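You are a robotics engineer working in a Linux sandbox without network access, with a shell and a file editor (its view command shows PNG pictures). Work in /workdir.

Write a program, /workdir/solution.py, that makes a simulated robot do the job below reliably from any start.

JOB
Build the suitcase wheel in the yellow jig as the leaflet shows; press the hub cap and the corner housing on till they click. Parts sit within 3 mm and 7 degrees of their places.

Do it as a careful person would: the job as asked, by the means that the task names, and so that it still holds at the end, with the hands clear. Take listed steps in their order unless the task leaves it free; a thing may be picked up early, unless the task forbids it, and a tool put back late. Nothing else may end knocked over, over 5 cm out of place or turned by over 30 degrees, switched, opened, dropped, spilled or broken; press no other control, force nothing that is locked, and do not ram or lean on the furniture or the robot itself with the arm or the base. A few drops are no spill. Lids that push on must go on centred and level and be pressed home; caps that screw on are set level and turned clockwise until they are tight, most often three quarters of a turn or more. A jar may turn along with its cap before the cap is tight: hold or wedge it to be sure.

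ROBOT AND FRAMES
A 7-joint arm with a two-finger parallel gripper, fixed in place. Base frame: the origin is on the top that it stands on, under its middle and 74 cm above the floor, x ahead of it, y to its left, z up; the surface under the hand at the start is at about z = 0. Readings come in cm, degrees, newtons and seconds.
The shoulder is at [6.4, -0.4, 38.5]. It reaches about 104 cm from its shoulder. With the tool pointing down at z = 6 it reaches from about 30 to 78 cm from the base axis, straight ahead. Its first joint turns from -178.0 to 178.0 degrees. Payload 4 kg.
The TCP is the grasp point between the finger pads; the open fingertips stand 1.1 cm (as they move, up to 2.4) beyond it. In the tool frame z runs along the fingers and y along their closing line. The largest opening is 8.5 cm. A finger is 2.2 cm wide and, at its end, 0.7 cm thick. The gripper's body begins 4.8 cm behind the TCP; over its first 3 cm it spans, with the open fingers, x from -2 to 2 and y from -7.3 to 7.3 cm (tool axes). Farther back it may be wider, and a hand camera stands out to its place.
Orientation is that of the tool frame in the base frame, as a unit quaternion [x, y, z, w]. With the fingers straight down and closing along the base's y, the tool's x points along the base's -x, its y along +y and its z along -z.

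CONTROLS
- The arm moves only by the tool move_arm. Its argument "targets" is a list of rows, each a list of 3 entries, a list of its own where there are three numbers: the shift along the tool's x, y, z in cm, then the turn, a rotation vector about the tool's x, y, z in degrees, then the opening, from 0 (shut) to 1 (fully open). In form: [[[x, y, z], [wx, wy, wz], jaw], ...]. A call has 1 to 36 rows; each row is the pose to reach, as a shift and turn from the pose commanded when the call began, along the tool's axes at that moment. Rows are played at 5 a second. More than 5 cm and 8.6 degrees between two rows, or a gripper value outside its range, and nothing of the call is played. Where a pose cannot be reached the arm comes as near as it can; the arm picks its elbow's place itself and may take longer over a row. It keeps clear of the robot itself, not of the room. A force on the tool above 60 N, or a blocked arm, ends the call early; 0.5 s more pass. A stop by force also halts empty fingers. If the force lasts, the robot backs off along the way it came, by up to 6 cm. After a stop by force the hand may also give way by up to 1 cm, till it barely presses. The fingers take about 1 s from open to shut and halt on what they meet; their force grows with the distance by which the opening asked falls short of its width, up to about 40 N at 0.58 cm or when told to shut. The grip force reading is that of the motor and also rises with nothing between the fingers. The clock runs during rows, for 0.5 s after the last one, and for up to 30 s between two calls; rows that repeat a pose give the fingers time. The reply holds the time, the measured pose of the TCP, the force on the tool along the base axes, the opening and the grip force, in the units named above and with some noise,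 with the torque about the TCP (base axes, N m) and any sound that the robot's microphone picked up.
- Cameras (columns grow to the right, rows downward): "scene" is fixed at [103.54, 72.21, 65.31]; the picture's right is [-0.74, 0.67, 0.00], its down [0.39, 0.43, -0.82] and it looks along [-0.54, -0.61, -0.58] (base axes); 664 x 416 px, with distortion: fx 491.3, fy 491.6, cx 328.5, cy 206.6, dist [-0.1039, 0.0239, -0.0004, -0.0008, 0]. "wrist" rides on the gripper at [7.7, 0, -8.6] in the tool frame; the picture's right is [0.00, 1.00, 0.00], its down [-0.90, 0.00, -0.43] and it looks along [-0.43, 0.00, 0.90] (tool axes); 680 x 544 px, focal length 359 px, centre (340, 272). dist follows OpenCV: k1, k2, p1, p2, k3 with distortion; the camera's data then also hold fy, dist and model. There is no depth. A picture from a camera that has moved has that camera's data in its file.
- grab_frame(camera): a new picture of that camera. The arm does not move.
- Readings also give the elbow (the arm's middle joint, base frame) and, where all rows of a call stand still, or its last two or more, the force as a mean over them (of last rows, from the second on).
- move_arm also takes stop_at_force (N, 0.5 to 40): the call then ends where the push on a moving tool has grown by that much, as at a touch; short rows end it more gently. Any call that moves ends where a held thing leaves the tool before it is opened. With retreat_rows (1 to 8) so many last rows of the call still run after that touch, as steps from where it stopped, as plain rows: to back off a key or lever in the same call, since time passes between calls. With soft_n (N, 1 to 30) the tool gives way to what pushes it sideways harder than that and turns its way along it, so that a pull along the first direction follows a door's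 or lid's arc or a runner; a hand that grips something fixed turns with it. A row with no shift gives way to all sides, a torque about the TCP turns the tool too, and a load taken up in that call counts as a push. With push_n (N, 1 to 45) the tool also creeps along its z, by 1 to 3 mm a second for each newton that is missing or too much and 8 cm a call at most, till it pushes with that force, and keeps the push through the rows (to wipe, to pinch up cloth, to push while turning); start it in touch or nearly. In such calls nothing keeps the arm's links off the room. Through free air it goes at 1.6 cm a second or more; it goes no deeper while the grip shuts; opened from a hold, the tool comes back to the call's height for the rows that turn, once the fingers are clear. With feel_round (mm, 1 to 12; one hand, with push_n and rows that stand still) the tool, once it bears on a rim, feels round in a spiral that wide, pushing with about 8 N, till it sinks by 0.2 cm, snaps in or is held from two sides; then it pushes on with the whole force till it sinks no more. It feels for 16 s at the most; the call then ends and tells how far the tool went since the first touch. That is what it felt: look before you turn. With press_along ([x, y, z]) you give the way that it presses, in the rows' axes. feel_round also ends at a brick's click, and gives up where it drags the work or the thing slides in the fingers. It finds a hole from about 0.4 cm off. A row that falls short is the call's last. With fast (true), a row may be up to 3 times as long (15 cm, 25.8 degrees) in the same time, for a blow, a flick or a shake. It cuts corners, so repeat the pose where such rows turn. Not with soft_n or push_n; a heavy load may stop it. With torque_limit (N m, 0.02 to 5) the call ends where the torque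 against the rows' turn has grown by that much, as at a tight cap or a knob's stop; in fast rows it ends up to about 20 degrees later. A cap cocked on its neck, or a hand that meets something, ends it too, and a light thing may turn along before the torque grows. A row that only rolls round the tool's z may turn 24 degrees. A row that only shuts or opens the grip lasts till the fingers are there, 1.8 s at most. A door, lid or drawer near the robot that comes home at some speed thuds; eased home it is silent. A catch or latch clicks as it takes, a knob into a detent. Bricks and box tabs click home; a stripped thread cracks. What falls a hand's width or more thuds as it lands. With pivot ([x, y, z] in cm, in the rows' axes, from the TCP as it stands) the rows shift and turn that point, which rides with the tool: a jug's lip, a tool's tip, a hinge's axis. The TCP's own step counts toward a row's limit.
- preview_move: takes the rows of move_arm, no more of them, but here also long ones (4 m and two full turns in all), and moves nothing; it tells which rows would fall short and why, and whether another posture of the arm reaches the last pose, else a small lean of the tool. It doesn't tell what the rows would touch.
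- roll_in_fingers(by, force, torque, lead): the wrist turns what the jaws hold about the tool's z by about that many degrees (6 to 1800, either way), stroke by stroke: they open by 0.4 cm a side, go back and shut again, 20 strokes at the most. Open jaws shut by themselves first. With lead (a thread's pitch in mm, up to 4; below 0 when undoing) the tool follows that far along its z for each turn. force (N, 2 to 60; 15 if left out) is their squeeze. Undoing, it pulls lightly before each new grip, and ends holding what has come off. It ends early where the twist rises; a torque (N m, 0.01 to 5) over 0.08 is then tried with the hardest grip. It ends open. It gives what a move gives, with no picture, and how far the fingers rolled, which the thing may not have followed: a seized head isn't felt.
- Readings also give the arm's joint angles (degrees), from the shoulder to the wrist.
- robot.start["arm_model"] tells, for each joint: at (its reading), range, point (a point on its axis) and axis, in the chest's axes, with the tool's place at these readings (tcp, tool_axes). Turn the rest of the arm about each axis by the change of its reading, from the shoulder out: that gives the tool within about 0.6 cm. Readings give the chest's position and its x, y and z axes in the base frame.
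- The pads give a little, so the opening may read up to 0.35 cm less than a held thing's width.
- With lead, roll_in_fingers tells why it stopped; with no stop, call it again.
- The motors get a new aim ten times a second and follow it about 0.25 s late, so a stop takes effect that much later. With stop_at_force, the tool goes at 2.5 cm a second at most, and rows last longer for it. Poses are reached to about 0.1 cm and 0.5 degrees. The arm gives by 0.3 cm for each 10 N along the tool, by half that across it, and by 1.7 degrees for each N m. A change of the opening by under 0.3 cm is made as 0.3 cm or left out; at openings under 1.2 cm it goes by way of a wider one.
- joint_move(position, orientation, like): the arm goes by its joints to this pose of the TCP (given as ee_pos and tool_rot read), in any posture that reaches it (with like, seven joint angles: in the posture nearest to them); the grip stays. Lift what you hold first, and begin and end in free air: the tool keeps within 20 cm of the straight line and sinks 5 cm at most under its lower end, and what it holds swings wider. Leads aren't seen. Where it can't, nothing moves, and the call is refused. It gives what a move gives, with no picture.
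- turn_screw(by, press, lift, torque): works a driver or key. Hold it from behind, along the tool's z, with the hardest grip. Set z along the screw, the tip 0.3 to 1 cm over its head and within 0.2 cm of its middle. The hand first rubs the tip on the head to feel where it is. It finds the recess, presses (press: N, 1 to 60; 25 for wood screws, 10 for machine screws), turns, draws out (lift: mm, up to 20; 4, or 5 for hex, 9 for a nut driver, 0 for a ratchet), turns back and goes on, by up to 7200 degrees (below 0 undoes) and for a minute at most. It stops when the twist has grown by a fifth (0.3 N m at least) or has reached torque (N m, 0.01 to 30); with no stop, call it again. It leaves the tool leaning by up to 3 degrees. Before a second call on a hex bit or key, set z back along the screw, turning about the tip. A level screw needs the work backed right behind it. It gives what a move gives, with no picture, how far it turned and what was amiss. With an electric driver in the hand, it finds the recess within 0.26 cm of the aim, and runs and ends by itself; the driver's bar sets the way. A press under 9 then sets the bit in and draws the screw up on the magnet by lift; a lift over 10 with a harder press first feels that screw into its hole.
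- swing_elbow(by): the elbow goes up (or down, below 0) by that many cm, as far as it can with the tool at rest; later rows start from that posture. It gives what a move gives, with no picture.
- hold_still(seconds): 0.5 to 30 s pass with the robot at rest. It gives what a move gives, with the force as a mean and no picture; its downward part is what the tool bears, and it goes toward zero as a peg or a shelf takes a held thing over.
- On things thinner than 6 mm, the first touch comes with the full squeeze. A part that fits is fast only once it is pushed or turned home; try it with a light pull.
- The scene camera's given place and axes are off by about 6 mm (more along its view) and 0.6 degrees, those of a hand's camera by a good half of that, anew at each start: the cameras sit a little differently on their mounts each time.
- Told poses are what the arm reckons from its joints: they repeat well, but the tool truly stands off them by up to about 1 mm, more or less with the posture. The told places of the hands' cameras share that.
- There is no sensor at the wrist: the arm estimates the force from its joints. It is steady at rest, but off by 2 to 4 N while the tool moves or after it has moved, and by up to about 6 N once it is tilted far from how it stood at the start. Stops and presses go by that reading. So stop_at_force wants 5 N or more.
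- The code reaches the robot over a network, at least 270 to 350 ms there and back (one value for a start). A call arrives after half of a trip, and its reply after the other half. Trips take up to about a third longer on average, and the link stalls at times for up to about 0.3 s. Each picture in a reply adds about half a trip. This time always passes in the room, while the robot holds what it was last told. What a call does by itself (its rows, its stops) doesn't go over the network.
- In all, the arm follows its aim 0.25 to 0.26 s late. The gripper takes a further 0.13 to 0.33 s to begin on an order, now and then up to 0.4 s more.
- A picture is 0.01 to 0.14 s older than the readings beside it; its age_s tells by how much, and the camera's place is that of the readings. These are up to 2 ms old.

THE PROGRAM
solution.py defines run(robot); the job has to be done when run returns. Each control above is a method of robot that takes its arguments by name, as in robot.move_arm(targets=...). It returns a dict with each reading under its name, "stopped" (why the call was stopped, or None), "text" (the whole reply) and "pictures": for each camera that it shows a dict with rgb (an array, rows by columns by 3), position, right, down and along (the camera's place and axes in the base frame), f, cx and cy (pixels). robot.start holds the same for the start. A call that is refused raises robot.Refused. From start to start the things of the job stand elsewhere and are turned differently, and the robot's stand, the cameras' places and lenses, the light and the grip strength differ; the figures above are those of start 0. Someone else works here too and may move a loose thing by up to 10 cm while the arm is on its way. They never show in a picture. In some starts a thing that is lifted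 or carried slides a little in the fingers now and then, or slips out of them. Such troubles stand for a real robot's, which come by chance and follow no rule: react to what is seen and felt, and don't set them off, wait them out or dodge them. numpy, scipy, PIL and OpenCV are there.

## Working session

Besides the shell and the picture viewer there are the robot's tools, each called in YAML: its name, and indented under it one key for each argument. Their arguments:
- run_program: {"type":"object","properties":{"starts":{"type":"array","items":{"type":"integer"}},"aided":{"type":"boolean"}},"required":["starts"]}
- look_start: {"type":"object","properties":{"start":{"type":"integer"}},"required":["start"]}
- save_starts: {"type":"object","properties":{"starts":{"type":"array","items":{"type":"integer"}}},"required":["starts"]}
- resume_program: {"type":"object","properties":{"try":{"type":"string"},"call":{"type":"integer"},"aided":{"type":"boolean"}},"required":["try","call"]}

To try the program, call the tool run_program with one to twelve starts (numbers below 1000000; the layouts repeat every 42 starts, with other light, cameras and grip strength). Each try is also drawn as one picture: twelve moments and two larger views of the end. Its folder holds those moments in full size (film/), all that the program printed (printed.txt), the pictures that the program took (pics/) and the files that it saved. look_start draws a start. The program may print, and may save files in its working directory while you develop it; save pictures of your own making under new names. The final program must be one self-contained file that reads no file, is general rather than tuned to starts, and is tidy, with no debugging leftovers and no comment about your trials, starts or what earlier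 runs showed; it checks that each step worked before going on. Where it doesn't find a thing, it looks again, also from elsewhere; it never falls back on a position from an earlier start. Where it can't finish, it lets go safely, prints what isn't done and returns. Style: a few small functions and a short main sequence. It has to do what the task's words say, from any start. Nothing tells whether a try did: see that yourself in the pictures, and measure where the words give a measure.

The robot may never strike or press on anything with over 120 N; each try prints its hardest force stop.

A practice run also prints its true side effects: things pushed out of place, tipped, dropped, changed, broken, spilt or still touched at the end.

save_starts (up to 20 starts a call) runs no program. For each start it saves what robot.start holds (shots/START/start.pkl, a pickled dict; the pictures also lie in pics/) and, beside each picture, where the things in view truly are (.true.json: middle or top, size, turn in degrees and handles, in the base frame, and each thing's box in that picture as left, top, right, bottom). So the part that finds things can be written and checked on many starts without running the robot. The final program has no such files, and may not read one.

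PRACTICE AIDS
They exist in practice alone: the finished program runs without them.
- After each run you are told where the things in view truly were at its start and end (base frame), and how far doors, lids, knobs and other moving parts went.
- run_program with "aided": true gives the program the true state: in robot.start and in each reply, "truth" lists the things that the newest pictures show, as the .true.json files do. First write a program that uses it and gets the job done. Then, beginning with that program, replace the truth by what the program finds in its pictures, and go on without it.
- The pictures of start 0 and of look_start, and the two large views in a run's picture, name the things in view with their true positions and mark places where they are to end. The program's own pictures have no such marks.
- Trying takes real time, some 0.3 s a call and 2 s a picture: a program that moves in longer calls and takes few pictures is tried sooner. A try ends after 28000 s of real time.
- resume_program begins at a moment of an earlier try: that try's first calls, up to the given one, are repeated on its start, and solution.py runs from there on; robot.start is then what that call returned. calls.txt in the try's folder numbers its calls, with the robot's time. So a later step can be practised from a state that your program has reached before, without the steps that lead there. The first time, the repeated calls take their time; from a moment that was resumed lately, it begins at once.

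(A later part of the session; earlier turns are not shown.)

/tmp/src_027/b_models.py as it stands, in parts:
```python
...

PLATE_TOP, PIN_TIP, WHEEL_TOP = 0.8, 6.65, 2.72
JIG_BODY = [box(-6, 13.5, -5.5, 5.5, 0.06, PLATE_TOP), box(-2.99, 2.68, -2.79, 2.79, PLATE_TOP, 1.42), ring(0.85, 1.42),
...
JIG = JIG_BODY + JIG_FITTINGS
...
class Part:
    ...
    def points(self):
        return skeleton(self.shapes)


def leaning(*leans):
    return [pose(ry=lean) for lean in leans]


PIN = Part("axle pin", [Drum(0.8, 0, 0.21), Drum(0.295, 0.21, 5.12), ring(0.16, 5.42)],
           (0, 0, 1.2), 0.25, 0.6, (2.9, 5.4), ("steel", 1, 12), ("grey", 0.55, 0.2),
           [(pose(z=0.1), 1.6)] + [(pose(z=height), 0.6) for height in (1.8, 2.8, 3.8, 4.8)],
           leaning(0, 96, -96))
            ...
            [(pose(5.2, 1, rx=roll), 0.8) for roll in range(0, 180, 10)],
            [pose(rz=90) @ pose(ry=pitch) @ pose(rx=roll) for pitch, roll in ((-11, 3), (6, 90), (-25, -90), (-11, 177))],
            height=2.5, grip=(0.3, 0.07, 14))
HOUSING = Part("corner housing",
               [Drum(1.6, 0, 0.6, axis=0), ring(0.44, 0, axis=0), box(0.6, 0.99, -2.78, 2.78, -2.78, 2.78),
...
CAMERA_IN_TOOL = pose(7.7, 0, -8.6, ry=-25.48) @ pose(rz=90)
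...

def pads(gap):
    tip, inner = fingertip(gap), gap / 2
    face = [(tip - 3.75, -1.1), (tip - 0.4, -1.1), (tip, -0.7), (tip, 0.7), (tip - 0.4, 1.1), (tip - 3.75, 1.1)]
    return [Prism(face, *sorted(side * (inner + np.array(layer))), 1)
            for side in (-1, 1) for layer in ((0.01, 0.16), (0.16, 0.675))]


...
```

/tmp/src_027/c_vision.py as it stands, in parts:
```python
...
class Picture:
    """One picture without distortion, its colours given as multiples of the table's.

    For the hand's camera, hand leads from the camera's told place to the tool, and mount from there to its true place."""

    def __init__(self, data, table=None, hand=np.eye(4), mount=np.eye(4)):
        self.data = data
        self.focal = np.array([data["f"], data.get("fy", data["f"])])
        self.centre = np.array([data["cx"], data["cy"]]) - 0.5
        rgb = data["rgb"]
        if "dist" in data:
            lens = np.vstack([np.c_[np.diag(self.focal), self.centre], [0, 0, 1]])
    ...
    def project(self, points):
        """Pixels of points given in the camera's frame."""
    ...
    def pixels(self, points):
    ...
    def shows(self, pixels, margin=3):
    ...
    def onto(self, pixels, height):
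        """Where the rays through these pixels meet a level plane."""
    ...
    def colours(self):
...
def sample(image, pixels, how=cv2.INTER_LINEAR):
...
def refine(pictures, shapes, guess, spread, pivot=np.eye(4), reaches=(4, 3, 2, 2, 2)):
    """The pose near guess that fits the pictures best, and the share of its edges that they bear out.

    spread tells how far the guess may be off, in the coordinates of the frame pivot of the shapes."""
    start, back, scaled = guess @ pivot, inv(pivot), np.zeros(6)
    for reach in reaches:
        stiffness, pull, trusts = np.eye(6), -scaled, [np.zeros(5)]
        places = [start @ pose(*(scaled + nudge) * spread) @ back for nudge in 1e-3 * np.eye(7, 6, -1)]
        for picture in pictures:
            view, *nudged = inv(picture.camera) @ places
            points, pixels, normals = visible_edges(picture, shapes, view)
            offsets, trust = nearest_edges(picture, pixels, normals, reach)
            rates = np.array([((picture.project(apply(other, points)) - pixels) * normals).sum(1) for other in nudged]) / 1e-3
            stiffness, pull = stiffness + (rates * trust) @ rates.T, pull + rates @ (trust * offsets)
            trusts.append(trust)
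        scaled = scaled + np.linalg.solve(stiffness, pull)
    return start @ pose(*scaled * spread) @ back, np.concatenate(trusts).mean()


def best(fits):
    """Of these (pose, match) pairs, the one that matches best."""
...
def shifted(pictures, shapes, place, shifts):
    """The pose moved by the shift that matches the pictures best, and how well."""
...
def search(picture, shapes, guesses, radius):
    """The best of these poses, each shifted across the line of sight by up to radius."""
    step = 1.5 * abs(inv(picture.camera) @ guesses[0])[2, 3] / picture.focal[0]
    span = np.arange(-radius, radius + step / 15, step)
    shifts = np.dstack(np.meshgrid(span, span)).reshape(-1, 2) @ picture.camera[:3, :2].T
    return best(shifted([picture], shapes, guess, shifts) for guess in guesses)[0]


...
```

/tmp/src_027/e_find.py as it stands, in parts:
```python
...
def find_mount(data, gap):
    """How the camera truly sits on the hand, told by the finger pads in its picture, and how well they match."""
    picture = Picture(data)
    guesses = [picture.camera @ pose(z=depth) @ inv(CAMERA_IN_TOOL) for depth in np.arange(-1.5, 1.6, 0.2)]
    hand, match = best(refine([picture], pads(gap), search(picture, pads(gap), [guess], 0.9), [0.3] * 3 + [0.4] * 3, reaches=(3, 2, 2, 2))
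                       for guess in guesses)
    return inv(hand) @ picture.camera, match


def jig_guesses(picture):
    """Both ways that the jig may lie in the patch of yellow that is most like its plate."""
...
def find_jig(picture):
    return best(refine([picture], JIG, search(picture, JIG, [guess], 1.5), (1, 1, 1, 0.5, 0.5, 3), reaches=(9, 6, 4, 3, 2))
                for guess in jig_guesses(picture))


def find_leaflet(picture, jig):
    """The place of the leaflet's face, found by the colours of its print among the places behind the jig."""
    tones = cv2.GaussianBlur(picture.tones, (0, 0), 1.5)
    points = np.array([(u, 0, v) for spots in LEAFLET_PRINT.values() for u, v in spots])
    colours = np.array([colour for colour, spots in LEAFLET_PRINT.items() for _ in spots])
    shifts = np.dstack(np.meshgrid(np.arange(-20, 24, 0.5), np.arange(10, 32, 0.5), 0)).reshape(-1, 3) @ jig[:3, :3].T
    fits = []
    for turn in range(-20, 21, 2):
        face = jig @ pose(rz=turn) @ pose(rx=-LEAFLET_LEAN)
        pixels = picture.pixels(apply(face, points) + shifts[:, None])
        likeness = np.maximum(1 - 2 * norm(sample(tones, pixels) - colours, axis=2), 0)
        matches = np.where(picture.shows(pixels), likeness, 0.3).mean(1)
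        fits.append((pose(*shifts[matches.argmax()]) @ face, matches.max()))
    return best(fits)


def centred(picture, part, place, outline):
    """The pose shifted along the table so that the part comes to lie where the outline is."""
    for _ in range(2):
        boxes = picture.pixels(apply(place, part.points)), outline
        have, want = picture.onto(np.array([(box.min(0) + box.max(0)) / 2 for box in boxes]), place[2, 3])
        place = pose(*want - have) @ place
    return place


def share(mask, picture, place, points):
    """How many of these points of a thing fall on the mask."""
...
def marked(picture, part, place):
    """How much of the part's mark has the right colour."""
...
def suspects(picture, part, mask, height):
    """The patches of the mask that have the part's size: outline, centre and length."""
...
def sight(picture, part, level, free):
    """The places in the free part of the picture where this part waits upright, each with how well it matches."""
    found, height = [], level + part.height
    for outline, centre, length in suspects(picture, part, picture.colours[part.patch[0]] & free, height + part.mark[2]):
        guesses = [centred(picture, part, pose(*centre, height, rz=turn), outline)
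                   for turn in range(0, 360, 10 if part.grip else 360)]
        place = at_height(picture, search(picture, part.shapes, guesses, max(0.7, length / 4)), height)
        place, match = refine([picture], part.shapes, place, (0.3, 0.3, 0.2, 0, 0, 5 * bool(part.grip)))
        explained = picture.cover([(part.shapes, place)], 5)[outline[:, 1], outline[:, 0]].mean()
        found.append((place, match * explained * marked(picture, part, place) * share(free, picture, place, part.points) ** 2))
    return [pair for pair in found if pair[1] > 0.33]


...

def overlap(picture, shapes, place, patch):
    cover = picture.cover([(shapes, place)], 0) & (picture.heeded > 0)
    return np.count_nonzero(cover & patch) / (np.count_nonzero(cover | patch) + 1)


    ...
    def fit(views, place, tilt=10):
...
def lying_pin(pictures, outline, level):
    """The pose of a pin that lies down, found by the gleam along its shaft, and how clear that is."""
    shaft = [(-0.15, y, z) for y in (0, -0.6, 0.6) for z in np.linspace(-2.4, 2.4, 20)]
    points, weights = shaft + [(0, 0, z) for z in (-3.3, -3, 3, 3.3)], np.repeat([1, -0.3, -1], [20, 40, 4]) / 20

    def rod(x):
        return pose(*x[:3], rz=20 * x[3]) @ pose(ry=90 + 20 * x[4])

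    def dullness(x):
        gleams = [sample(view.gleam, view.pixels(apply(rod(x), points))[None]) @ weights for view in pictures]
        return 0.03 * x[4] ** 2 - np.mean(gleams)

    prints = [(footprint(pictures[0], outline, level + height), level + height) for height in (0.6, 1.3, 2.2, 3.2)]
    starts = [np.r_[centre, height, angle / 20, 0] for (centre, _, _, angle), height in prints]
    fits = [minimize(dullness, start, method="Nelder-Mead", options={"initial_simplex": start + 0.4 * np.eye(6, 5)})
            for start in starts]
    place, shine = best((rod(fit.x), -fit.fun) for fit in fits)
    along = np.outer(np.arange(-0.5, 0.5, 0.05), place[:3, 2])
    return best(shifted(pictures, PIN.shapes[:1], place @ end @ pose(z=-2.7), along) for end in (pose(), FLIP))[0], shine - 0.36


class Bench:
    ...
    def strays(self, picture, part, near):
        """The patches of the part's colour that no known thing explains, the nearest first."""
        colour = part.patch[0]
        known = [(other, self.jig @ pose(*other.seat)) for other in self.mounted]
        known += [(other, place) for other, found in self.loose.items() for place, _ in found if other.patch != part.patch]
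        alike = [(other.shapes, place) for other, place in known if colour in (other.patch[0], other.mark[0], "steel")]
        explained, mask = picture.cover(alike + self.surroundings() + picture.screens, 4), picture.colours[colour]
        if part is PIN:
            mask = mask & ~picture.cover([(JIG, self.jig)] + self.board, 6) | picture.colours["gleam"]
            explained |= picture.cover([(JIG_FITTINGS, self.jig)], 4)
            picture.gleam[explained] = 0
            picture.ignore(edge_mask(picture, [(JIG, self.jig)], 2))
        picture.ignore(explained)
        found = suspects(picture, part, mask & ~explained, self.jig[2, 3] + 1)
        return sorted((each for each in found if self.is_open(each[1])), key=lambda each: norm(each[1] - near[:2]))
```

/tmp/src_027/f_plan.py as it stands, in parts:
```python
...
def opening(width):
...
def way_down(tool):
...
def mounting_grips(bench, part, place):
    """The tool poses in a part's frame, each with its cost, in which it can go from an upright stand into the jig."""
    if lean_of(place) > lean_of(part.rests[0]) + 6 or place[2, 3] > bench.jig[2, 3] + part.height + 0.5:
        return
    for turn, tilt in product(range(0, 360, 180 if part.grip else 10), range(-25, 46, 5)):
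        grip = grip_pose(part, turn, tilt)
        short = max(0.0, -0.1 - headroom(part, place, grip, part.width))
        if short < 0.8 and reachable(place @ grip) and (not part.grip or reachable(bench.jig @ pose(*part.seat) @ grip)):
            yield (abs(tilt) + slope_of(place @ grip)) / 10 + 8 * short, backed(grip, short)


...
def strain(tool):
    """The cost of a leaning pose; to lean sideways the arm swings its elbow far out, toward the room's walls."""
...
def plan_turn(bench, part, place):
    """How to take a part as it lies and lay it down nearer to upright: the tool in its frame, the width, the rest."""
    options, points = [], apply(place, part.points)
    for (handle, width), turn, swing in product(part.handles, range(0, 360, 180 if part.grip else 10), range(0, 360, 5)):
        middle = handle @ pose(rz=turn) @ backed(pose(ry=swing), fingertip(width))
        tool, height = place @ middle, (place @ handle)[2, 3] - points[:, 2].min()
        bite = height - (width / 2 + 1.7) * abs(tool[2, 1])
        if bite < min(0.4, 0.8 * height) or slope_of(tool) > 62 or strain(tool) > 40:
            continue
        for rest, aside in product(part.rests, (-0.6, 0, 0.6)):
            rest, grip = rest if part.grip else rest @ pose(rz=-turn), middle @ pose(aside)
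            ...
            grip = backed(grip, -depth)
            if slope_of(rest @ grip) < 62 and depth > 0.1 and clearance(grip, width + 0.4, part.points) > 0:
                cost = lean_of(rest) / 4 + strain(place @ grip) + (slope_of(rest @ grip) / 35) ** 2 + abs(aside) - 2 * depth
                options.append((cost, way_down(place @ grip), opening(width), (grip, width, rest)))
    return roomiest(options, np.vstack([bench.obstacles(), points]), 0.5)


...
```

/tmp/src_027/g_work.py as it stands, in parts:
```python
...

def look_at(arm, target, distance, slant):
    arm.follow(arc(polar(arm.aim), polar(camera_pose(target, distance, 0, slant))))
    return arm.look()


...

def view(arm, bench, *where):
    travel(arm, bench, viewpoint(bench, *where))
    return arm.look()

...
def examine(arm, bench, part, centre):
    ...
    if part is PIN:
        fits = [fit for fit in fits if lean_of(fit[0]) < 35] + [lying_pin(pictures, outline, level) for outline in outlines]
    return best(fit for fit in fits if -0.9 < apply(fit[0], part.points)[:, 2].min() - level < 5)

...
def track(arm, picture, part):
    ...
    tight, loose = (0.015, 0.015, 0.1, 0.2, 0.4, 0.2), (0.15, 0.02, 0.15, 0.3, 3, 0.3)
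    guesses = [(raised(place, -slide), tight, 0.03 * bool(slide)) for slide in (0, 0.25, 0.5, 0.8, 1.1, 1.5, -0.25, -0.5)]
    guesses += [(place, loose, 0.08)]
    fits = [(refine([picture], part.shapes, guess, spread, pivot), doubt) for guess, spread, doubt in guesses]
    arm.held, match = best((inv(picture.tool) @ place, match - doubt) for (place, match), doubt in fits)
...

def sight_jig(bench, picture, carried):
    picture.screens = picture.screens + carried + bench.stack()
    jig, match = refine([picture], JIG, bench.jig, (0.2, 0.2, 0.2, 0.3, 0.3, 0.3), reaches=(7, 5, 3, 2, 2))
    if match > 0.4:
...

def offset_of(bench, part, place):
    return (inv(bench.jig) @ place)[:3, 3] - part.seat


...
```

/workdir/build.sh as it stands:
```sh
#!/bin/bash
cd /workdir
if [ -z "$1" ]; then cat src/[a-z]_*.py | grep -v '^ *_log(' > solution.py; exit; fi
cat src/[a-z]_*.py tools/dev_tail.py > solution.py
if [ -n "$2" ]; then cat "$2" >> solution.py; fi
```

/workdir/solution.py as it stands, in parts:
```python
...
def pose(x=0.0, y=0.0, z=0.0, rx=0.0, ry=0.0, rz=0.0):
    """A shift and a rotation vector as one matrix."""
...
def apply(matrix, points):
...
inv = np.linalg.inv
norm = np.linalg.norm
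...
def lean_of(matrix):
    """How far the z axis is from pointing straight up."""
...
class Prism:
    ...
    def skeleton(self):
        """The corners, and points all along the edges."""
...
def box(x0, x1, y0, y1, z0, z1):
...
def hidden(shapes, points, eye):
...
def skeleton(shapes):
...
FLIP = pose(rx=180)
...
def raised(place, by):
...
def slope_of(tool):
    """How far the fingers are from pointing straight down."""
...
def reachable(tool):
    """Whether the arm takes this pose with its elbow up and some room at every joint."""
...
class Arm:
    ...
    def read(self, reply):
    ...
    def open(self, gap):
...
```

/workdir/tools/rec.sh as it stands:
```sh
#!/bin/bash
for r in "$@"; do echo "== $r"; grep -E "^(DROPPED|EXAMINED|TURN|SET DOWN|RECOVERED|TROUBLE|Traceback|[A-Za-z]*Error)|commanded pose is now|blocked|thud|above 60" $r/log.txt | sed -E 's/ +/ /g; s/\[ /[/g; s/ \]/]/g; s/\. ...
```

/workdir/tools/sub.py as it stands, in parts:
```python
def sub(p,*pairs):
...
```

```bash
cd /workdir; python3 - <<'EOF'
import sys,re; sys.path.insert(0,'tools')
from sub import sub
sub('src/b_models.py',
("PLATE_TOP, PIN_TIP, WHEEL_TOP = 0.8, 6.65, 2.72","PLATE_TOP, WHEEL_TOP = 0.8, 2.72"),
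("""            [pose(rz=90) @ pose(ry=pitch) @ pose(rx=roll) for pitch, roll in ((-11, 3), (6, 90), (-25, -90), (-11, 177))],
""","""            [pose(rz=90) @ pose(ry=pitch) @ pose(rx=roll)
             for pitch, roll in ((-11, 3), (6, 90), (-25, -90), (-11, 177))],
"""),
("def pads(gap):\n",'def pads(gap):\n    """The two pads at this opening, in the tool\'s frame."""\n'))
sub('src/c_vision.py',
('''    For the hand's camera, hand leads from the camera's told place to the tool, and mount from there to its true place."""''',
 '''    For the hand's camera, hand leads from its told place to the tool, and mount from the tool to its true place."""'''),
("""            rates = np.array([((picture.project(apply(other, points)) - pixels) * normals).sum(1) for other in nudged]) / 1e-3
""","""            moves = np.array([picture.project(apply(other, points)) - pixels for other in nudged])
            rates = (moves * normals).sum(2) / 1e-3
"""),
("    step = 1.5 * abs(inv(picture.camera) @ guesses[0])[2, 3] / picture.focal[0]\n",
 "    step = max(1.5 * abs(inv(picture.camera) @ guesses[0])[2, 3] / picture.focal[0], radius / 60)\n"))
sub('src/e_find.py',
("""    guesses = [picture.camera @ pose(z=depth) @ inv(CAMERA_IN_TOOL) for depth in np.arange(-1.5, 1.6, 0.2)]
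    hand, match = best(refine([picture], pads(gap), search(picture, pads(gap), [guess], 0.9), [0.3] * 3 + [0.4] * 3, reaches=(3, 2, 2, 2))
                       for guess in guesses)
""","""    guesses = [search(picture, pads(gap), [picture.camera @ pose(z=depth) @ inv(CAMERA_IN_TOOL)], 0.9)
               for depth in np.arange(-1.5, 1.6, 0.2)]
    spread = 0.3, 0.3, 0.3, 0.4, 0.4, 0.4
    hand, match = best(refine([picture], pads(gap), guess, spread, reaches=(3, 2, 2, 2)) for guess in guesses)
"""),
("""    return best(refine([picture], JIG, search(picture, JIG, [guess], 1.5), (1, 1, 1, 0.5, 0.5, 3), reaches=(9, 6, 4, 3, 2))
                for guess in jig_guesses(picture))
""","""    \"\"\"The jig's pose, and how well it matches.\"\"\"
    guesses = [search(picture, JIG, [guess], 1.5) for guess in jig_guesses(picture)]
    return best(refine([picture], JIG, guess, (1, 1, 1, 0.5, 0.5, 3), reaches=(9, 6, 4, 3, 2)) for guess in guesses)
"""),
("""        likeness = np.maximum(1 - 2 * norm(sample(tones, pixels) - colours, axis=2), 0)
        matches = np.where(picture.shows(pixels), likeness, 0.3).mean(1)
""","""        alike = np.maximum(1 - 2 * norm(sample(tones, pixels) - colours, axis=2), 0)
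        matches = np.where(picture.shows(pixels), alike, 0.3).mean(1)
"""),
("""        boxes = picture.pixels(apply(place, part.points)), outline
        have, want = picture.onto(np.array([(box.min(0) + box.max(0)) / 2 for box in boxes]), place[2, 3])
""","""        both = picture.pixels(apply(place, part.points)), outline
        have, want = picture.onto(np.array([(each.min(0) + each.max(0)) / 2 for each in both]), place[2, 3])
"""),
("""    found, height = [], level + part.height
    for outline, centre, length in suspects(picture, part, picture.colours[part.patch[0]] & free, height + part.mark[2]):
""","""    found, height, mask = [], level + part.height, picture.colours[part.patch[0]] & free
    for outline, centre, length in suspects(picture, part, mask, height + part.mark[2]):
"""),
("""        found.append((place, match * explained * marked(picture, part, place) * share(free, picture, place, part.points) ** 2))
""","""        in_view = share(free, picture, place, part.points)
        found.append((place, match * explained * marked(picture, part, place) * in_view ** 2))
"""),
("""    return best(shifted(pictures, PIN.shapes[:1], place @ end @ pose(z=-2.7), along) for end in (pose(), FLIP))[0], shine - 0.36
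""","""    place, _ = best(shifted(pictures, PIN.shapes[:1], place @ end @ pose(z=-2.7), along) for end in (pose(), FLIP))
    return place, shine - 0.36
"""),
("""        known += [(other, place) for other, found in self.loose.items() for place, _ in found if other.patch != part.patch]
""","""        known += [(other, place) for other in self.loose if other.patch != part.patch for place, _ in self.loose[other]]
"""),
("def overlap(picture, shapes, place, patch):\n",'def overlap(picture, shapes, place, patch):\n    """How far the shapes and the patch take up the same pixels."""\n'))
sub('src/f_plan.py',
("""        if short < 0.8 and reachable(place @ grip) and (not part.grip or reachable(bench.jig @ pose(*part.seat) @ grip)):
""","""        at_seat = bench.jig @ pose(*part.seat) @ grip
        if short < 0.8 and reachable(place @ grip) and (not part.grip or reachable(at_seat)):
"""),
("""    for (handle, width), turn, swing in product(part.handles, range(0, 360, 180 if part.grip else 10), range(0, 360, 5)):
""","""    for (handle, width), turn, swing in product(part.handles, part.turns, range(0, 360, 5)):
"""),
("product(range(0, 360, 180 if part.grip else 10), range(-25, 46, 5))","product(part.turns, range(-25, 46, 5))"),
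("""                cost = lean_of(rest) / 4 + strain(place @ grip) + (slope_of(rest @ grip) / 35) ** 2 + abs(aside) - 2 * depth
                options.append((cost, way_down(place @ grip), opening(width), (grip, width, rest)))
""","""                cost = lean_of(rest) / 4 + strain(place @ grip) + (slope_of(rest @ grip) / 35) ** 2 + abs(aside)
                options.append((cost - 2 * depth, way_down(place @ grip), opening(width), (grip, width, rest)))
"""))
sub('src/b_models.py',("""        return skeleton(self.shapes)
""","""        return skeleton(self.shapes)

    @property
    def turns(self):
        \"\"\"The turns about its z at which the fingers can take it.\"\"\"
        return range(0, 360, 180 if self.grip else 10)
"""))
sub('src/g_work.py',
("""        fits = [fit for fit in fits if lean_of(fit[0]) < 35] + [lying_pin(pictures, outline, level) for outline in outlines]
""","""        standing = [fit for fit in fits if lean_of(fit[0]) < 35]
        fits = standing + [lying_pin(pictures, outline, level) for outline in outlines]
"""),
("""    guesses = [(raised(place, -slide), tight, 0.03 * bool(slide)) for slide in (0, 0.25, 0.5, 0.8, 1.1, 1.5, -0.25, -0.5)]
    guesses += [(place, loose, 0.08)]
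""","""    slides = 0, 0.25, 0.5, 0.8, 1.1, 1.5, -0.25, -0.5
    guesses = [(raised(place, -slide), tight, 0.03 * bool(slide)) for slide in slides] + [(place, loose, 0.08)]
"""),
("def view(arm, bench, *where):\n",'def see(arm, bench, *where):\n    """A picture of a spot, from a viewpoint that the hand has room for."""\n'),
("def look_at(arm, target, distance, slant):\n",'def look_at(arm, target, distance, slant):\n    """A picture of a spot from high above, for as long as nothing is known of the table."""\n'),
("def sight_jig(bench, picture, carried):\n",'def sight_jig(bench, picture, carried):\n    """Bring the jig\'s pose in line with a picture in which it is partly hidden."""\n'),
("def offset_of(bench, part, place):\n",'def offset_of(bench, part, place):\n    """How far the part is from its seat, in the jig\'s axes."""\n'))
s=open('src/g_work.py').read(); s=s.replace("view(arm, bench,","see(arm, bench,"); open('src/g_work.py','w').write(s)
EOF
grep -n "view(" src/*.py tools/dev_tail.py tools/x_drop.py | head; ./build.sh; awk 'length>120 {print FILENAME":"FNR": "length}' solution.py; python3 -c "import solution"; wc solution.py; grep -n "#" solution.py | grep -v "^[0-9]*:# ---" | cut -c1-150
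```

```text
 1424  8877 69250 solution.py
187:    seat: tuple                     # its origin in the jig when mounted
188:    stroke: float                   # how far from its seat it meets the pin, the pocket or the stem
189:    width: float                    # between the pads
190:    band: tuple                     # the heights that the pads cover
191:    patch: tuple                    # the colour that gives it away, and the least and greatest length of that patch
192:    mark: tuple                     # colour, radius and height of a circle round its grip that tells it from others
193:    handles: list                   # to turn it over: frames with y between the pads, each with its width
194:    rests: list                     # the ways to lay it down, upright first; from the others a turn about y rights it
195:    height: float = 0               # of its origin where it waits
196:    grip: tuple = None              # x, y and turn of the place to take it, unless it is round
197:    side: tuple = (0, 0, 1)         # from where it is put on
```

```bash
cd /workdir; ./build.sh dev; rm -rf /tmp/src_028; cp -r src /tmp/src_028; cat tools/brief.py | head -30
```

```text
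import sys,re,glob
# one line per part: how it went
for f in sys.argv[1:]:
    print(f)
    out='';F=0;n=0
    for l in open(f+'/log.txt'):
        l=l.rstrip()
        m=re.search(r'F=\[(.*?)\]',l)
        if m: F=max(F,max(abs(float(x)) for x in m.group(1).split(',')))
        if 'snap' in l and m: out+=f" snap{max(abs(float(x)) for x in m.group(1).split(',')):.0f}"
        v=re.search(r'\[(.*?)\]',l); c=lambda:",".join(f"{float(x)*100:.0f}" for x in v.group(1).split())
        if l.startswith('ENDED'): 
            name=l[9:l.index('[')].split(); out+=f" | {name[0][0]}{name[-1][:3]} E{c()}"
        elif l.startswith('PUSHED'): out+=f" P{c()} F{F:.0f}"; F=0
        elif l.startswith('PRESSED'): out+=f" PR{c()} F{F:.0f}"; F=0
        elif l.startswith('RESTS'): out+=f" R{c()} m{l.split(']')[1].split()[0]}"
        elif l.startswith('TROUBLE'): out+=" !"+l[8:25]
    print(out)
```

run_program:
  starts: [31,51,55,56,57,58,59,60,61,62,63,64]

```text
start 31: the program ran to its end; ended at 838 s after 363 calls; force stops 0; side effects: none; picture: runs/028_start31/film.png
truly, at the start (base frame, cm): axle pin middle [83.3, 23.5, 2.7], turned -138.0 degrees; spinner wheel middle [52.8, 9.1, 0.7], turned 9.0 degrees; ball bearing middle [62.3, 4.8, 0.3], turned -68.0 degrees; wheel fork middle [72.2, 10.9, 2.5], turned 20.0 degrees; ball bearing middle [50.0, 31.0, 0.3], turned -93.0 degrees; spinner wheel middle [26.3, 18.3, 0.7], turned 170.0 degrees; hub cap middle [34.7, 22.8, 0.6], turned 88.0 degrees; corner housing middle [28.4, 9.3, 2.8], turned -122.0 degrees
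truly, at the end (base frame, cm): spinner wheel middle [56.0, 21.9, 2.1], turned 1.0 degrees; wheel fork middle [53.5, 21.1, 3.6], turned -7.0 degrees; spinner wheel middle [56.0, 21.9, 5.2], turned 125.0 degrees; hub cap middle [56.0, 21.9, 6.4], turned 48.0 degrees; corner housing middle [59.2, 42.1, 1.4], turned -111.0 degrees; wheel leaflet middle [51.3, -10.0, 13.3], turned -176.0 degrees
corner housing: it slipped out of the fingers
corner housing: the hand has no room to get there
corner housing: the hand has no room to get there
corner housing: the hand has no room to get there
corner housing: the hand has no room to get there
corner housing: the hand has no room to get there
corner housing: the hand has no room to get there
corner housing: the hand has no room to get there
corner housing: the hand has no room to get there
corner housing: the hand has no room to get there
corner housing: the hand has no room to get there
Giving up: the hand has no room to get there. Not mounted: corner housing.

start 51: the program ran to its end; ended at 508 s after 297 calls; force stops 0; side effects: none; picture: runs/028_start51/film.png
truly, at the start (base frame, cm): axle pin middle [56.6, -5.6, 2.7], turned -23.0 degrees; spinner wheel middle [41.6, 26.6, 0.7], turned 149.0 degrees; ball bearing middle [48.0, -4.7, 0.3], turned -145.0 degrees; wheel fork middle [69.9, 2.2, 2.5], turned 35.0 degrees; ball bearing middle [40.0, -6.8, 0.3], turned 176.0 degrees; spinner wheel middle [28.8, 22.5, 0.7], turned 167.0 degrees; hub cap middle [40.8, -1.8, 0.6], turned -58.0 degrees; corner housing middle [22.4, 2.0, 2.8], turned -116.0 degrees
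truly, at the end (base frame, cm): spinner wheel middle [51.0, 11.9, 2.1], turned 110.0 degrees; wheel fork middle [48.6, 11.1, 3.6], turned 66.0 degrees; spinner wheel middle [51.1, 11.9, 5.2], turned 127.0 degrees; hub cap middle [51.1, 11.9, 6.4], turned -59.0 degrees; corner housing middle [44.9, 10.9, 3.6], turned 0.0 degrees; fork board middle [72.7, 3.9, 1.3], turned -162.0 degrees; wheel leaflet middle [38.9, -21.1, 13.3], turned 178.0 degrees
lower wheel: it slipped out of the fingers
lower wheel: it slipped out of the fingers
The wheel is built.

start 55: the program ran to its end; ended at 400 s after 241 calls; force stops 0; side effects: none; picture: runs/028_start55/film.png
truly, at the start (base frame, cm): axle pin middle [68.7, 29.9, 2.7], turned 28.0 degrees; spinner wheel middle [89.3, 24.3, 0.7], turned 25.0 degrees; ball bearing middle [56.2, 32.9, 0.3], turned 95.0 degrees; wheel fork middle [69.9, 7.3, 2.5], turned 15.0 degrees; ball bearing middle [57.0, 5.1, 0.3], turned 172.0 degrees; spinner wheel middle [43.8, 30.3, 0.7], turned 167.0 degrees; hub cap middle [42.6, 23.8, 0.6], turned -98.0 degrees; corner housing middle [30.3, 11.5, 2.8], turned -125.0 degrees; wheel leaflet middle [62.8, -12.4, 13.3], turned 179.0 degrees; fork board middle [73.1, 8.0, 1.3], turned 178.0 degrees
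truly, at the end (base frame, cm): spinner wheel middle [61.0, 21.9, 2.1], turned 5.0 degrees; wheel fork middle [58.5, 21.2, 3.6], turned -46.0 degrees; spinner wheel middle [61.1, 22.0, 5.2], turned 147.0 degrees; hub cap middle [61.1, 22.0, 6.4], turned -129.0 degrees; corner housing middle [54.8, 21.0, 3.6], turned 0.0 degrees; fork board middle [73.1, 8.0, 1.3], turned 178.0 degrees; wheel leaflet middle [62.8, -12.4, 13.3], turned 179.0 degrees
The wheel is built.

start 56: the program ran to its end; ended at 366 s after 213 calls; force stops 0; side effects: none; picture: runs/028_start56/film.png
truly, at the start (base frame, cm): axle pin middle [73.9, 21.1, 2.7], turned 100.0 degrees; spinner wheel middle [48.7, 6.2, 0.7], turned -112.0 degrees; ball bearing middle [80.7, 17.3, 0.3], turned -127.0 degrees; wheel fork middle [72.7, 5.3, 2.5], turned 2.0 degrees; ball bearing middle [45.6, 27.7, 0.3], turned 115.0 degrees; spinner wheel middle [30.9, 17.3, 0.7], turned 153.0 degrees; hub cap middle [63.8, 7.1, 0.6], turned -35.0 degrees; corner housing middle [36.2, 8.1, 2.8], turned 177.0 degrees; wheel leaflet middle [45.0, -13.6, 13.3], turned 175.0 degrees; fork board middle [75.9, 5.3, 1.3], turned 165.0 degrees
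truly, at the end (base frame, cm): spinner wheel middle [56.0, 16.9, 2.1], turned -159.0 degrees; wheel fork middle [53.5, 16.1, 3.6], turned 72.0 degrees; spinner wheel middle [56.0, 16.9, 5.2], turned 123.0 degrees; hub cap middle [56.1, 16.9, 6.4], turned -45.0 degrees; corner housing middle [49.9, 15.9, 3.6], turned 0.0 degrees; wheel leaflet middle [45.0, -13.6, 13.3], turned 175.0 degrees; fork board middle [75.9, 5.3, 1.3], turned 165.0 degrees
The wheel is built.

start 57: the program ran to its end; ended at 443 s after 265 calls; force stops 0; side effects: none; picture: runs/028_start57/film.png
truly, at the start (base frame, cm): axle pin middle [53.3, -3.3, 2.7], turned 10.0 degrees; spinner wheel middle [79.0, 19.9, 0.7], turned 38.0 degrees; ball bearing middle [43.8, -2.2, 0.3], turned 103.0 degrees; wheel fork middle [62.3, 0.4, 2.5], turned 43.0 degrees; ball bearing middle [48.2, 2.0, 0.3], turned 100.0 degrees; spinner wheel middle [35.6, 24.8, 0.7], turned -165.0 degrees; hub cap middle [27.2, 31.3, 0.6], turned 77.0 degrees; corner housing middle [27.6, 4.0, 2.8], turned -172.0 degrees; wheel leaflet middle [55.9, -17.0, 13.3], turned -177.0 degrees; fork board middle [64.8, 2.5, 1.3], turned -154.0 degrees
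truly, at the end (base frame, cm): spinner wheel middle [56.0, 16.9, 2.1], turned 15.0 degrees; wheel fork middle [53.6, 16.1, 3.6], turned 71.0 degrees; spinner wheel middle [56.1, 16.9, 5.2], turned 163.0 degrees; hub cap middle [56.1, 16.9, 6.4], turned 15.0 degrees; corner housing middle [49.9, 15.9, 3.6], turned 0.0 degrees; fork board middle [64.8, 2.5, 1.3], turned -154.0 degrees; wheel leaflet middle [55.9, -17.0, 13.3], turned -177.0 degrees
The wheel is built.

start 58: the program ran to its end; ended at 407 s after 245 calls; force stops 0; side effects: none; picture: runs/028_start58/film.png
truly, at the start (base frame, cm): axle pin middle [68.9, 32.9, 2.7], turned -28.0 degrees; spinner wheel middle [55.2, 4.2, 0.7], turned -91.0 degrees; ball bearing middle [75.8, 24.9, 0.3], turned -74.0 degrees; wheel fork middle [71.7, 6.2, 2.5], turned 14.0 degrees; ball bearing middle [32.9, 15.4, 0.3], turned 128.0 degrees; spinner wheel middle [36.0, 28.2, 0.7], turned 165.0 degrees; hub cap middle [38.1, 21.6, 0.6], turned 59.0 degrees; corner housing middle [41.1, 5.8, 2.8], turned -160.0 degrees; wheel leaflet middle [50.8, -11.8, 13.3], turned 180.0 degrees; fork board middle [74.9, 6.8, 1.3], turned 177.0 degrees
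truly, at the end (base frame, cm): spinner wheel middle [61.0, 21.9, 2.1], turned -89.0 degrees; wheel fork middle [58.5, 21.1, 3.6], turned 38.0 degrees; spinner wheel middle [61.0, 21.9, 5.2], turned 126.0 degrees; hub cap middle [61.1, 21.9, 6.4], turned 31.0 degrees; corner housing middle [54.8, 20.9, 3.6], turned 0.0 degrees; fork board middle [74.9, 6.8, 1.3], turned 177.0 degrees; wheel leaflet middle [50.8, -11.8, 13.3], turned 180.0 degrees
The wheel is built.

start 59: the program ran to its end; ended at 443 s after 252 calls; force stops 0; side effects: none; picture: runs/028_start59/film.png
truly, at the start (base frame, cm): axle pin middle [80.1, 29.0, 2.7], turned 132.0 degrees; spinner wheel middle [55.4, 7.9, 0.7], turned -160.0 degrees; ball bearing middle [55.1, 34.1, 0.3], turned 151.0 degrees; wheel fork middle [71.2, 11.4, 2.5], turned 13.0 degrees; ball bearing middle [29.6, 9.1, 0.3], turned 61.0 degrees; spinner wheel middle [34.9, 29.4, 0.7], turned 150.0 degrees; hub cap middle [38.8, 20.3, 0.6], turned -175.0 degrees; corner housing middle [35.6, 9.3, 2.8], turned -143.0 degrees
truly, at the end (base frame, cm): spinner wheel middle [56.0, 22.0, 2.1], turned -169.0 degrees; wheel fork middle [53.5, 21.1, 3.6], turned -56.0 degrees; spinner wheel middle [56.1, 22.0, 5.2], turned 113.0 degrees; hub cap middle [56.1, 22.0, 6.4], turned 159.0 degrees; corner housing middle [49.9, 20.9, 3.6], turned 0.0 degrees; fork board middle [74.4, 12.0, 1.3], turned 176.0 degrees; wheel leaflet middle [42.7, -10.0, 13.3], turned -172.0 degrees
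upper wheel: it slipped out of the fingers
The wheel is built.

start 60: the program ran to its end; ended at 439 s after 255 calls; force stops 0; side effects: none; picture: runs/028_start60/film.png
truly, at the start (base frame, cm): axle pin middle [86.7, 10.0, 2.7], turned 19.0 degrees; spinner wheel middle [56.7, 12.1, 0.7], turned -54.0 degrees; ball bearing middle [65.6, 28.0, 0.3], turned -176.0 degrees; wheel fork middle [66.9, 12.1, 2.5], turned 15.0 degrees; ball bearing middle [34.3, 31.0, 0.3], turned 140.0 degrees; spinner wheel middle [28.5, 23.1, 0.7], turned 172.0 degrees; hub cap middle [32.1, 9.4, 0.6], turned 156.0 degrees; corner housing middle [20.1, 12.6, 2.8], turned -138.0 degrees; wheel leaflet middle [56.4, -6.9, 13.3], turned 180.0 degrees; fork board middle [70.1, 12.8, 1.3], turned 178.0 degrees
truly, at the end (base frame, cm): spinner wheel middle [51.0, 21.9, 2.1], turned -25.0 degrees; wheel fork middle [48.5, 21.2, 3.6], turned -19.0 degrees; spinner wheel middle [51.1, 21.9, 5.2], turned 131.0 degrees; hub cap middle [51.1, 21.9, 6.4], turned 137.0 degrees; corner housing middle [44.8, 21.0, 3.6], turned -1.0 degrees; wheel leaflet middle [56.4, -6.9, 13.3], turned 180.0 degrees; fork board middle [70.1, 12.8, 1.3], turned 178.0 degrees
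upper bearing: it slipped out of the fingers
The wheel is built.

start 61: the program ran to its end; ended at 393 s after 244 calls; force stops 0; side effects: none; picture: runs/028_start61/film.png
truly, at the start (base frame, cm): axle pin middle [36.2, 21.5, 2.7], turned 71.0 degrees; spinner wheel middle [25.8, 1.5, 0.7], turned -45.0 degrees; ball bearing middle [52.5, 27.9, 0.3], turned -65.0 degrees; wheel fork middle [24.6, 20.2, 2.5], turned -169.0 degrees; ball bearing middle [80.8, 24.5, 0.3], turned -113.0 degrees; spinner wheel middle [72.4, 18.7, 0.7], turned -32.0 degrees; hub cap middle [63.9, 5.1, 0.6], turned 20.0 degrees; corner housing middle [63.9, 27.9, 2.8], turned 55.0 degrees; fork board middle [21.4, 19.8, 1.3], turned -6.0 degrees; wheel leaflet middle [55.5, 44.5, 13.3], turned -2.0 degrees
truly, at the end (base frame, cm): spinner wheel middle [44.0, 13.1, 2.1], turned -47.0 degrees; wheel fork middle [46.4, 13.9, 3.6], turned -92.0 degrees; spinner wheel middle [43.9, 13.1, 5.2], turned -48.0 degrees; hub cap middle [43.8, 13.2, 6.5], turned 14.0 degrees; corner housing middle [50.1, 14.1, 3.6], turned 96.0 degrees; wheel leaflet middle [55.5, 44.5, 13.3], turned -2.0 degrees; fork board middle [21.4, 19.8, 1.3], turned -6.0 degrees
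The wheel is built.

start 62: the program ran to its end; ended at 583 s after 299 calls; force stops 0; side effects: none; picture: runs/028_start62/film.png
truly, at the start (base frame, cm): axle pin middle [67.9, 4.1, 2.7], turned -17.0 degrees; spinner wheel middle [50.7, 8.8, 0.7], turned -127.0 degrees; ball bearing middle [57.4, 6.8, 0.3], turned -4.0 degrees; wheel fork middle [77.3, 17.1, 2.5], turned 12.0 degrees; ball bearing middle [27.6, 15.7, 0.3], turned 57.0 degrees; spinner wheel middle [36.4, 21.8, 0.7], turned 178.0 degrees; hub cap middle [42.2, 19.1, 0.6], turned -171.0 degrees; corner housing middle [41.4, 12.8, 2.8], turned -133.0 degrees
truly, at the end (base frame, cm): spinner wheel middle [61.0, 21.9, 2.1], turned -135.0 degrees; wheel fork middle [58.5, 21.1, 3.6], turned 49.0 degrees; spinner wheel middle [61.0, 21.9, 5.2], turned 136.0 degrees; hub cap middle [61.1, 21.9, 6.4], turned 131.0 degrees; corner housing middle [54.8, 20.9, 3.6], turned 0.0 degrees; fork board middle [80.5, 17.6, 1.3], turned 175.0 degrees; wheel leaflet middle [60.6, -9.8, 13.3], turned 178.0 degrees
corner housing: it slipped out of the fingers
The wheel is built.

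start 63: the program ran to its end; ended at 386 s after 209 calls; force stops 0; side effects: none; picture: runs/028_start63/film.png
truly, at the start (base frame, cm): axle pin middle [55.2, 11.2, 2.7], turned -172.0 degrees; spinner wheel middle [58.3, 40.9, 0.7], turned -65.0 degrees; ball bearing middle [73.2, 26.2, 0.3], turned -23.0 degrees; wheel fork middle [63.4, 16.5, 2.5], turned 86.0 degrees; ball bearing middle [52.4, 26.6, 0.3], turned -92.0 degrees; spinner wheel middle [20.6, 4.6, 0.7], turned -138.0 degrees; hub cap middle [37.9, -12.0, 0.6], turned 33.0 degrees; corner housing middle [41.4, -4.0, 2.8], turned -85.0 degrees; fork board middle [63.8, 19.7, 1.3], turned -111.0 degrees
truly, at the end (base frame, cm): spinner wheel middle [48.9, 16.2, 2.1], turned -61.0 degrees; wheel fork middle [47.7, 13.9, 3.6], turned -24.0 degrees; spinner wheel middle [48.9, 16.2, 5.2], turned -116.0 degrees; hub cap middle [48.9, 16.3, 6.4], turned 97.0 degrees; corner housing middle [45.2, 11.2, 3.6], turned 72.0 degrees; fork board middle [63.8, 19.7, 1.3], turned -111.0 degrees; wheel leaflet middle [68.5, -3.3, 13.3], turned -130.0 degrees
The wheel is built.

start 64: the program ran to its end; ended at 494 s after 290 calls; force stops 0; side effects: none; picture: runs/028_start64/film.png
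truly, at the start (base frame, cm): axle pin middle [19.7, -65.2, 2.7], turned 157.0 degrees; spinner wheel middle [38.9, -65.8, 0.7], turned -12.0 degrees; ball bearing middle [7.9, -62.2, 0.3], turned 3.0 degrees; wheel fork middle [11.6, -73.0, 2.5], turned -76.0 degrees; ball bearing middle [32.0, -45.1, 0.3], turned -137.0 degrees; spinner wheel middle [26.2, -33.7, 0.7], turned 102.0 degrees; hub cap middle [18.7, -22.4, 0.6], turned -150.0 degrees; corner housing middle [10.6, -36.9, 2.8], turned 153.0 degrees
truly, at the end (base frame, cm): spinner wheel middle [21.9, -56.0, 2.1], turned -43.0 degrees; wheel fork middle [21.1, -53.5, 3.6], turned -119.0 degrees; spinner wheel middle [21.9, -56.1, 5.2], turned 73.0 degrees; hub cap middle [21.9, -56.1, 6.5], turned -168.0 degrees; corner housing middle [20.9, -49.9, 3.6], turned -90.0 degrees; wheel leaflet middle [-9.1, -46.5, 13.3], turned 94.0 degrees; fork board middle [12.2, -76.2, 1.3], turned 87.0 degrees
corner housing: it has shifted in the fingers
The wheel is built.
```

```bash
cd /workdir; W=190 tools/rec.sh runs/028_start31 | head -8;  W=190 tools/rec.sh runs/028_start64 | head -12; W=190 tools/rec.sh runs/028_start62 | head -12; cat tools/replay.py | head -50
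```

```text
== runs/028_start31
#204 move n=14 t=357.9 p=[46.81, 20.82, 9.84] F=[2.2, -1.0, 0.4] gap=2.32 el=67 q7=-20 stopped in row 13: the held thing left the tool; the commanded pose is now the measured one err=lost
TROUBLE corner housing it slipped out of the fingers
EXAMINED corner housing [58.81 9.25] m 0.42 [58.49 9.06 1.38] lean 116 
TURN corner housing at [59.48 7.93 3.23] lean 116 polar [54 8 4 2 26 85.] -> lean 35 slope 60 tip in part [1.37 -1.02 0.]
SET DOWN corner housing [-0.08 0.02 0.08] up [-0.57 0 0.82] polar [61.25 37.51 5.22 -4.34 -60.06 105.16]
EXAMINED corner housing [59.57 42.06] m 0.45 [59.41 42.17 1.4] lean 116 
TROUBLE corner housing the hand has no room to get there
== runs/028_start64
TROUBLE corner housing it has shifted in the fingers
SET DOWN corner housing [0.05 -0.01 0.62] up [-0.01 -0.01 1.] polar [45.41 -48.62 4.52 0.14 -1.09 -19.72]
EXAMINED corner housing [35.79 -33.21] m 0.52 [35.9 -33.2 2.73] lean 0 
== runs/028_start62
#219 move n=12 t=360.6 p=[48.19, 17.64, 14.53] F=[2.0, -1.4, 0.4] gap=1.32 el=71 q7=-5 stopped in row 7: the held thing left the tool; the commanded pose is now the measured one err=lost
TROUBLE corner housing it slipped out of the fingers
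EXAMINED corner housing [33.62 23.] m 0.49 [33.84 23.05 2.42] lean 90 
TURN corner housing at [33.84 23.05 0.03] lean 90 polar [36 40 2 0 -0 23.] -> lean 90 slope 0 tip in part [0.1 -0 0.]
SET DOWN corner housing [-0.02 -0.07 0.42] up [1 0 0.] polar [61.53 41.35 1.99 -0 0 90.44]
EXAMINED corner housing [52.23 40.64] m 0.43 [52.23 40.54 2.43] lean 90 
TURN corner housing at [52.26 40.53 0.04] lean 90 polar [61 41 2 1 -45 2.] -> lean 0 slope 45 tip in part [0.87 -0 -0.78]
SET DOWN corner housing [0.05 -0.02 0.17] up [0 0 1.] polar [45.48 66.2 3.46 -0.47 45 0.6]
TURN corner housing at [23.51 39.63 2.8] lean 0 polar [44 66 4 -0 0 1.] -> lean 0 slope 0 tip in part [0.8 0 -1.]
SET DOWN corner housing [0.06 -0.06 0.13] up [0 0 1.] polar [49.98 60.66 3.2 -0 -0 61.14]
# replay a recorded run through a given solution file and capture the arguments of chosen functions
import pickle,cv2,numpy as np,copy
class Fake:
    class Refused(Exception): pass
    class End(BaseException): pass
    def __init__(s,calls): s.calls=calls; s.start=calls[0][2]; s.i=0
    def __getattr__(s,name):
        def call(**kw):
            s.i+=1
            if s.i>=len(s.calls) or s.calls[s.i][0]!=name: raise Fake.End()
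            return s.calls[s.i][2]
        return call
def capture(folder,names,limit=None):
    calls=load_calls(folder)
    ns={'__name__':'x'}; exec(compile(open(folder+'/solution.py').read(),'sol','exec'),ns)
    ns['_STATE']['live']=False; ns['_tile']=lambda *a,**k:ns['_STATE']['ov'].append(0); ns['print']=lambda *a,**k:None
    got=[]
    for n in names:
        def mk(n,inner):
            def f(*a,**k):
                before=[copy.copy(x) if type(x).__name__ in('Arm','Picture','Bench','ndarray') else x for x in a]
                r=inner(*a,**k); got.append((n,before,r,fake.i))
                if limit and len(got)>=limit: raise Fake.End()
                return r
            return f
        ns[n]=mk(n,ns[n])
    fake=Fake(calls)
    try: ns['run'](fake)
    except Fake.End: pass
    return got,ns
```

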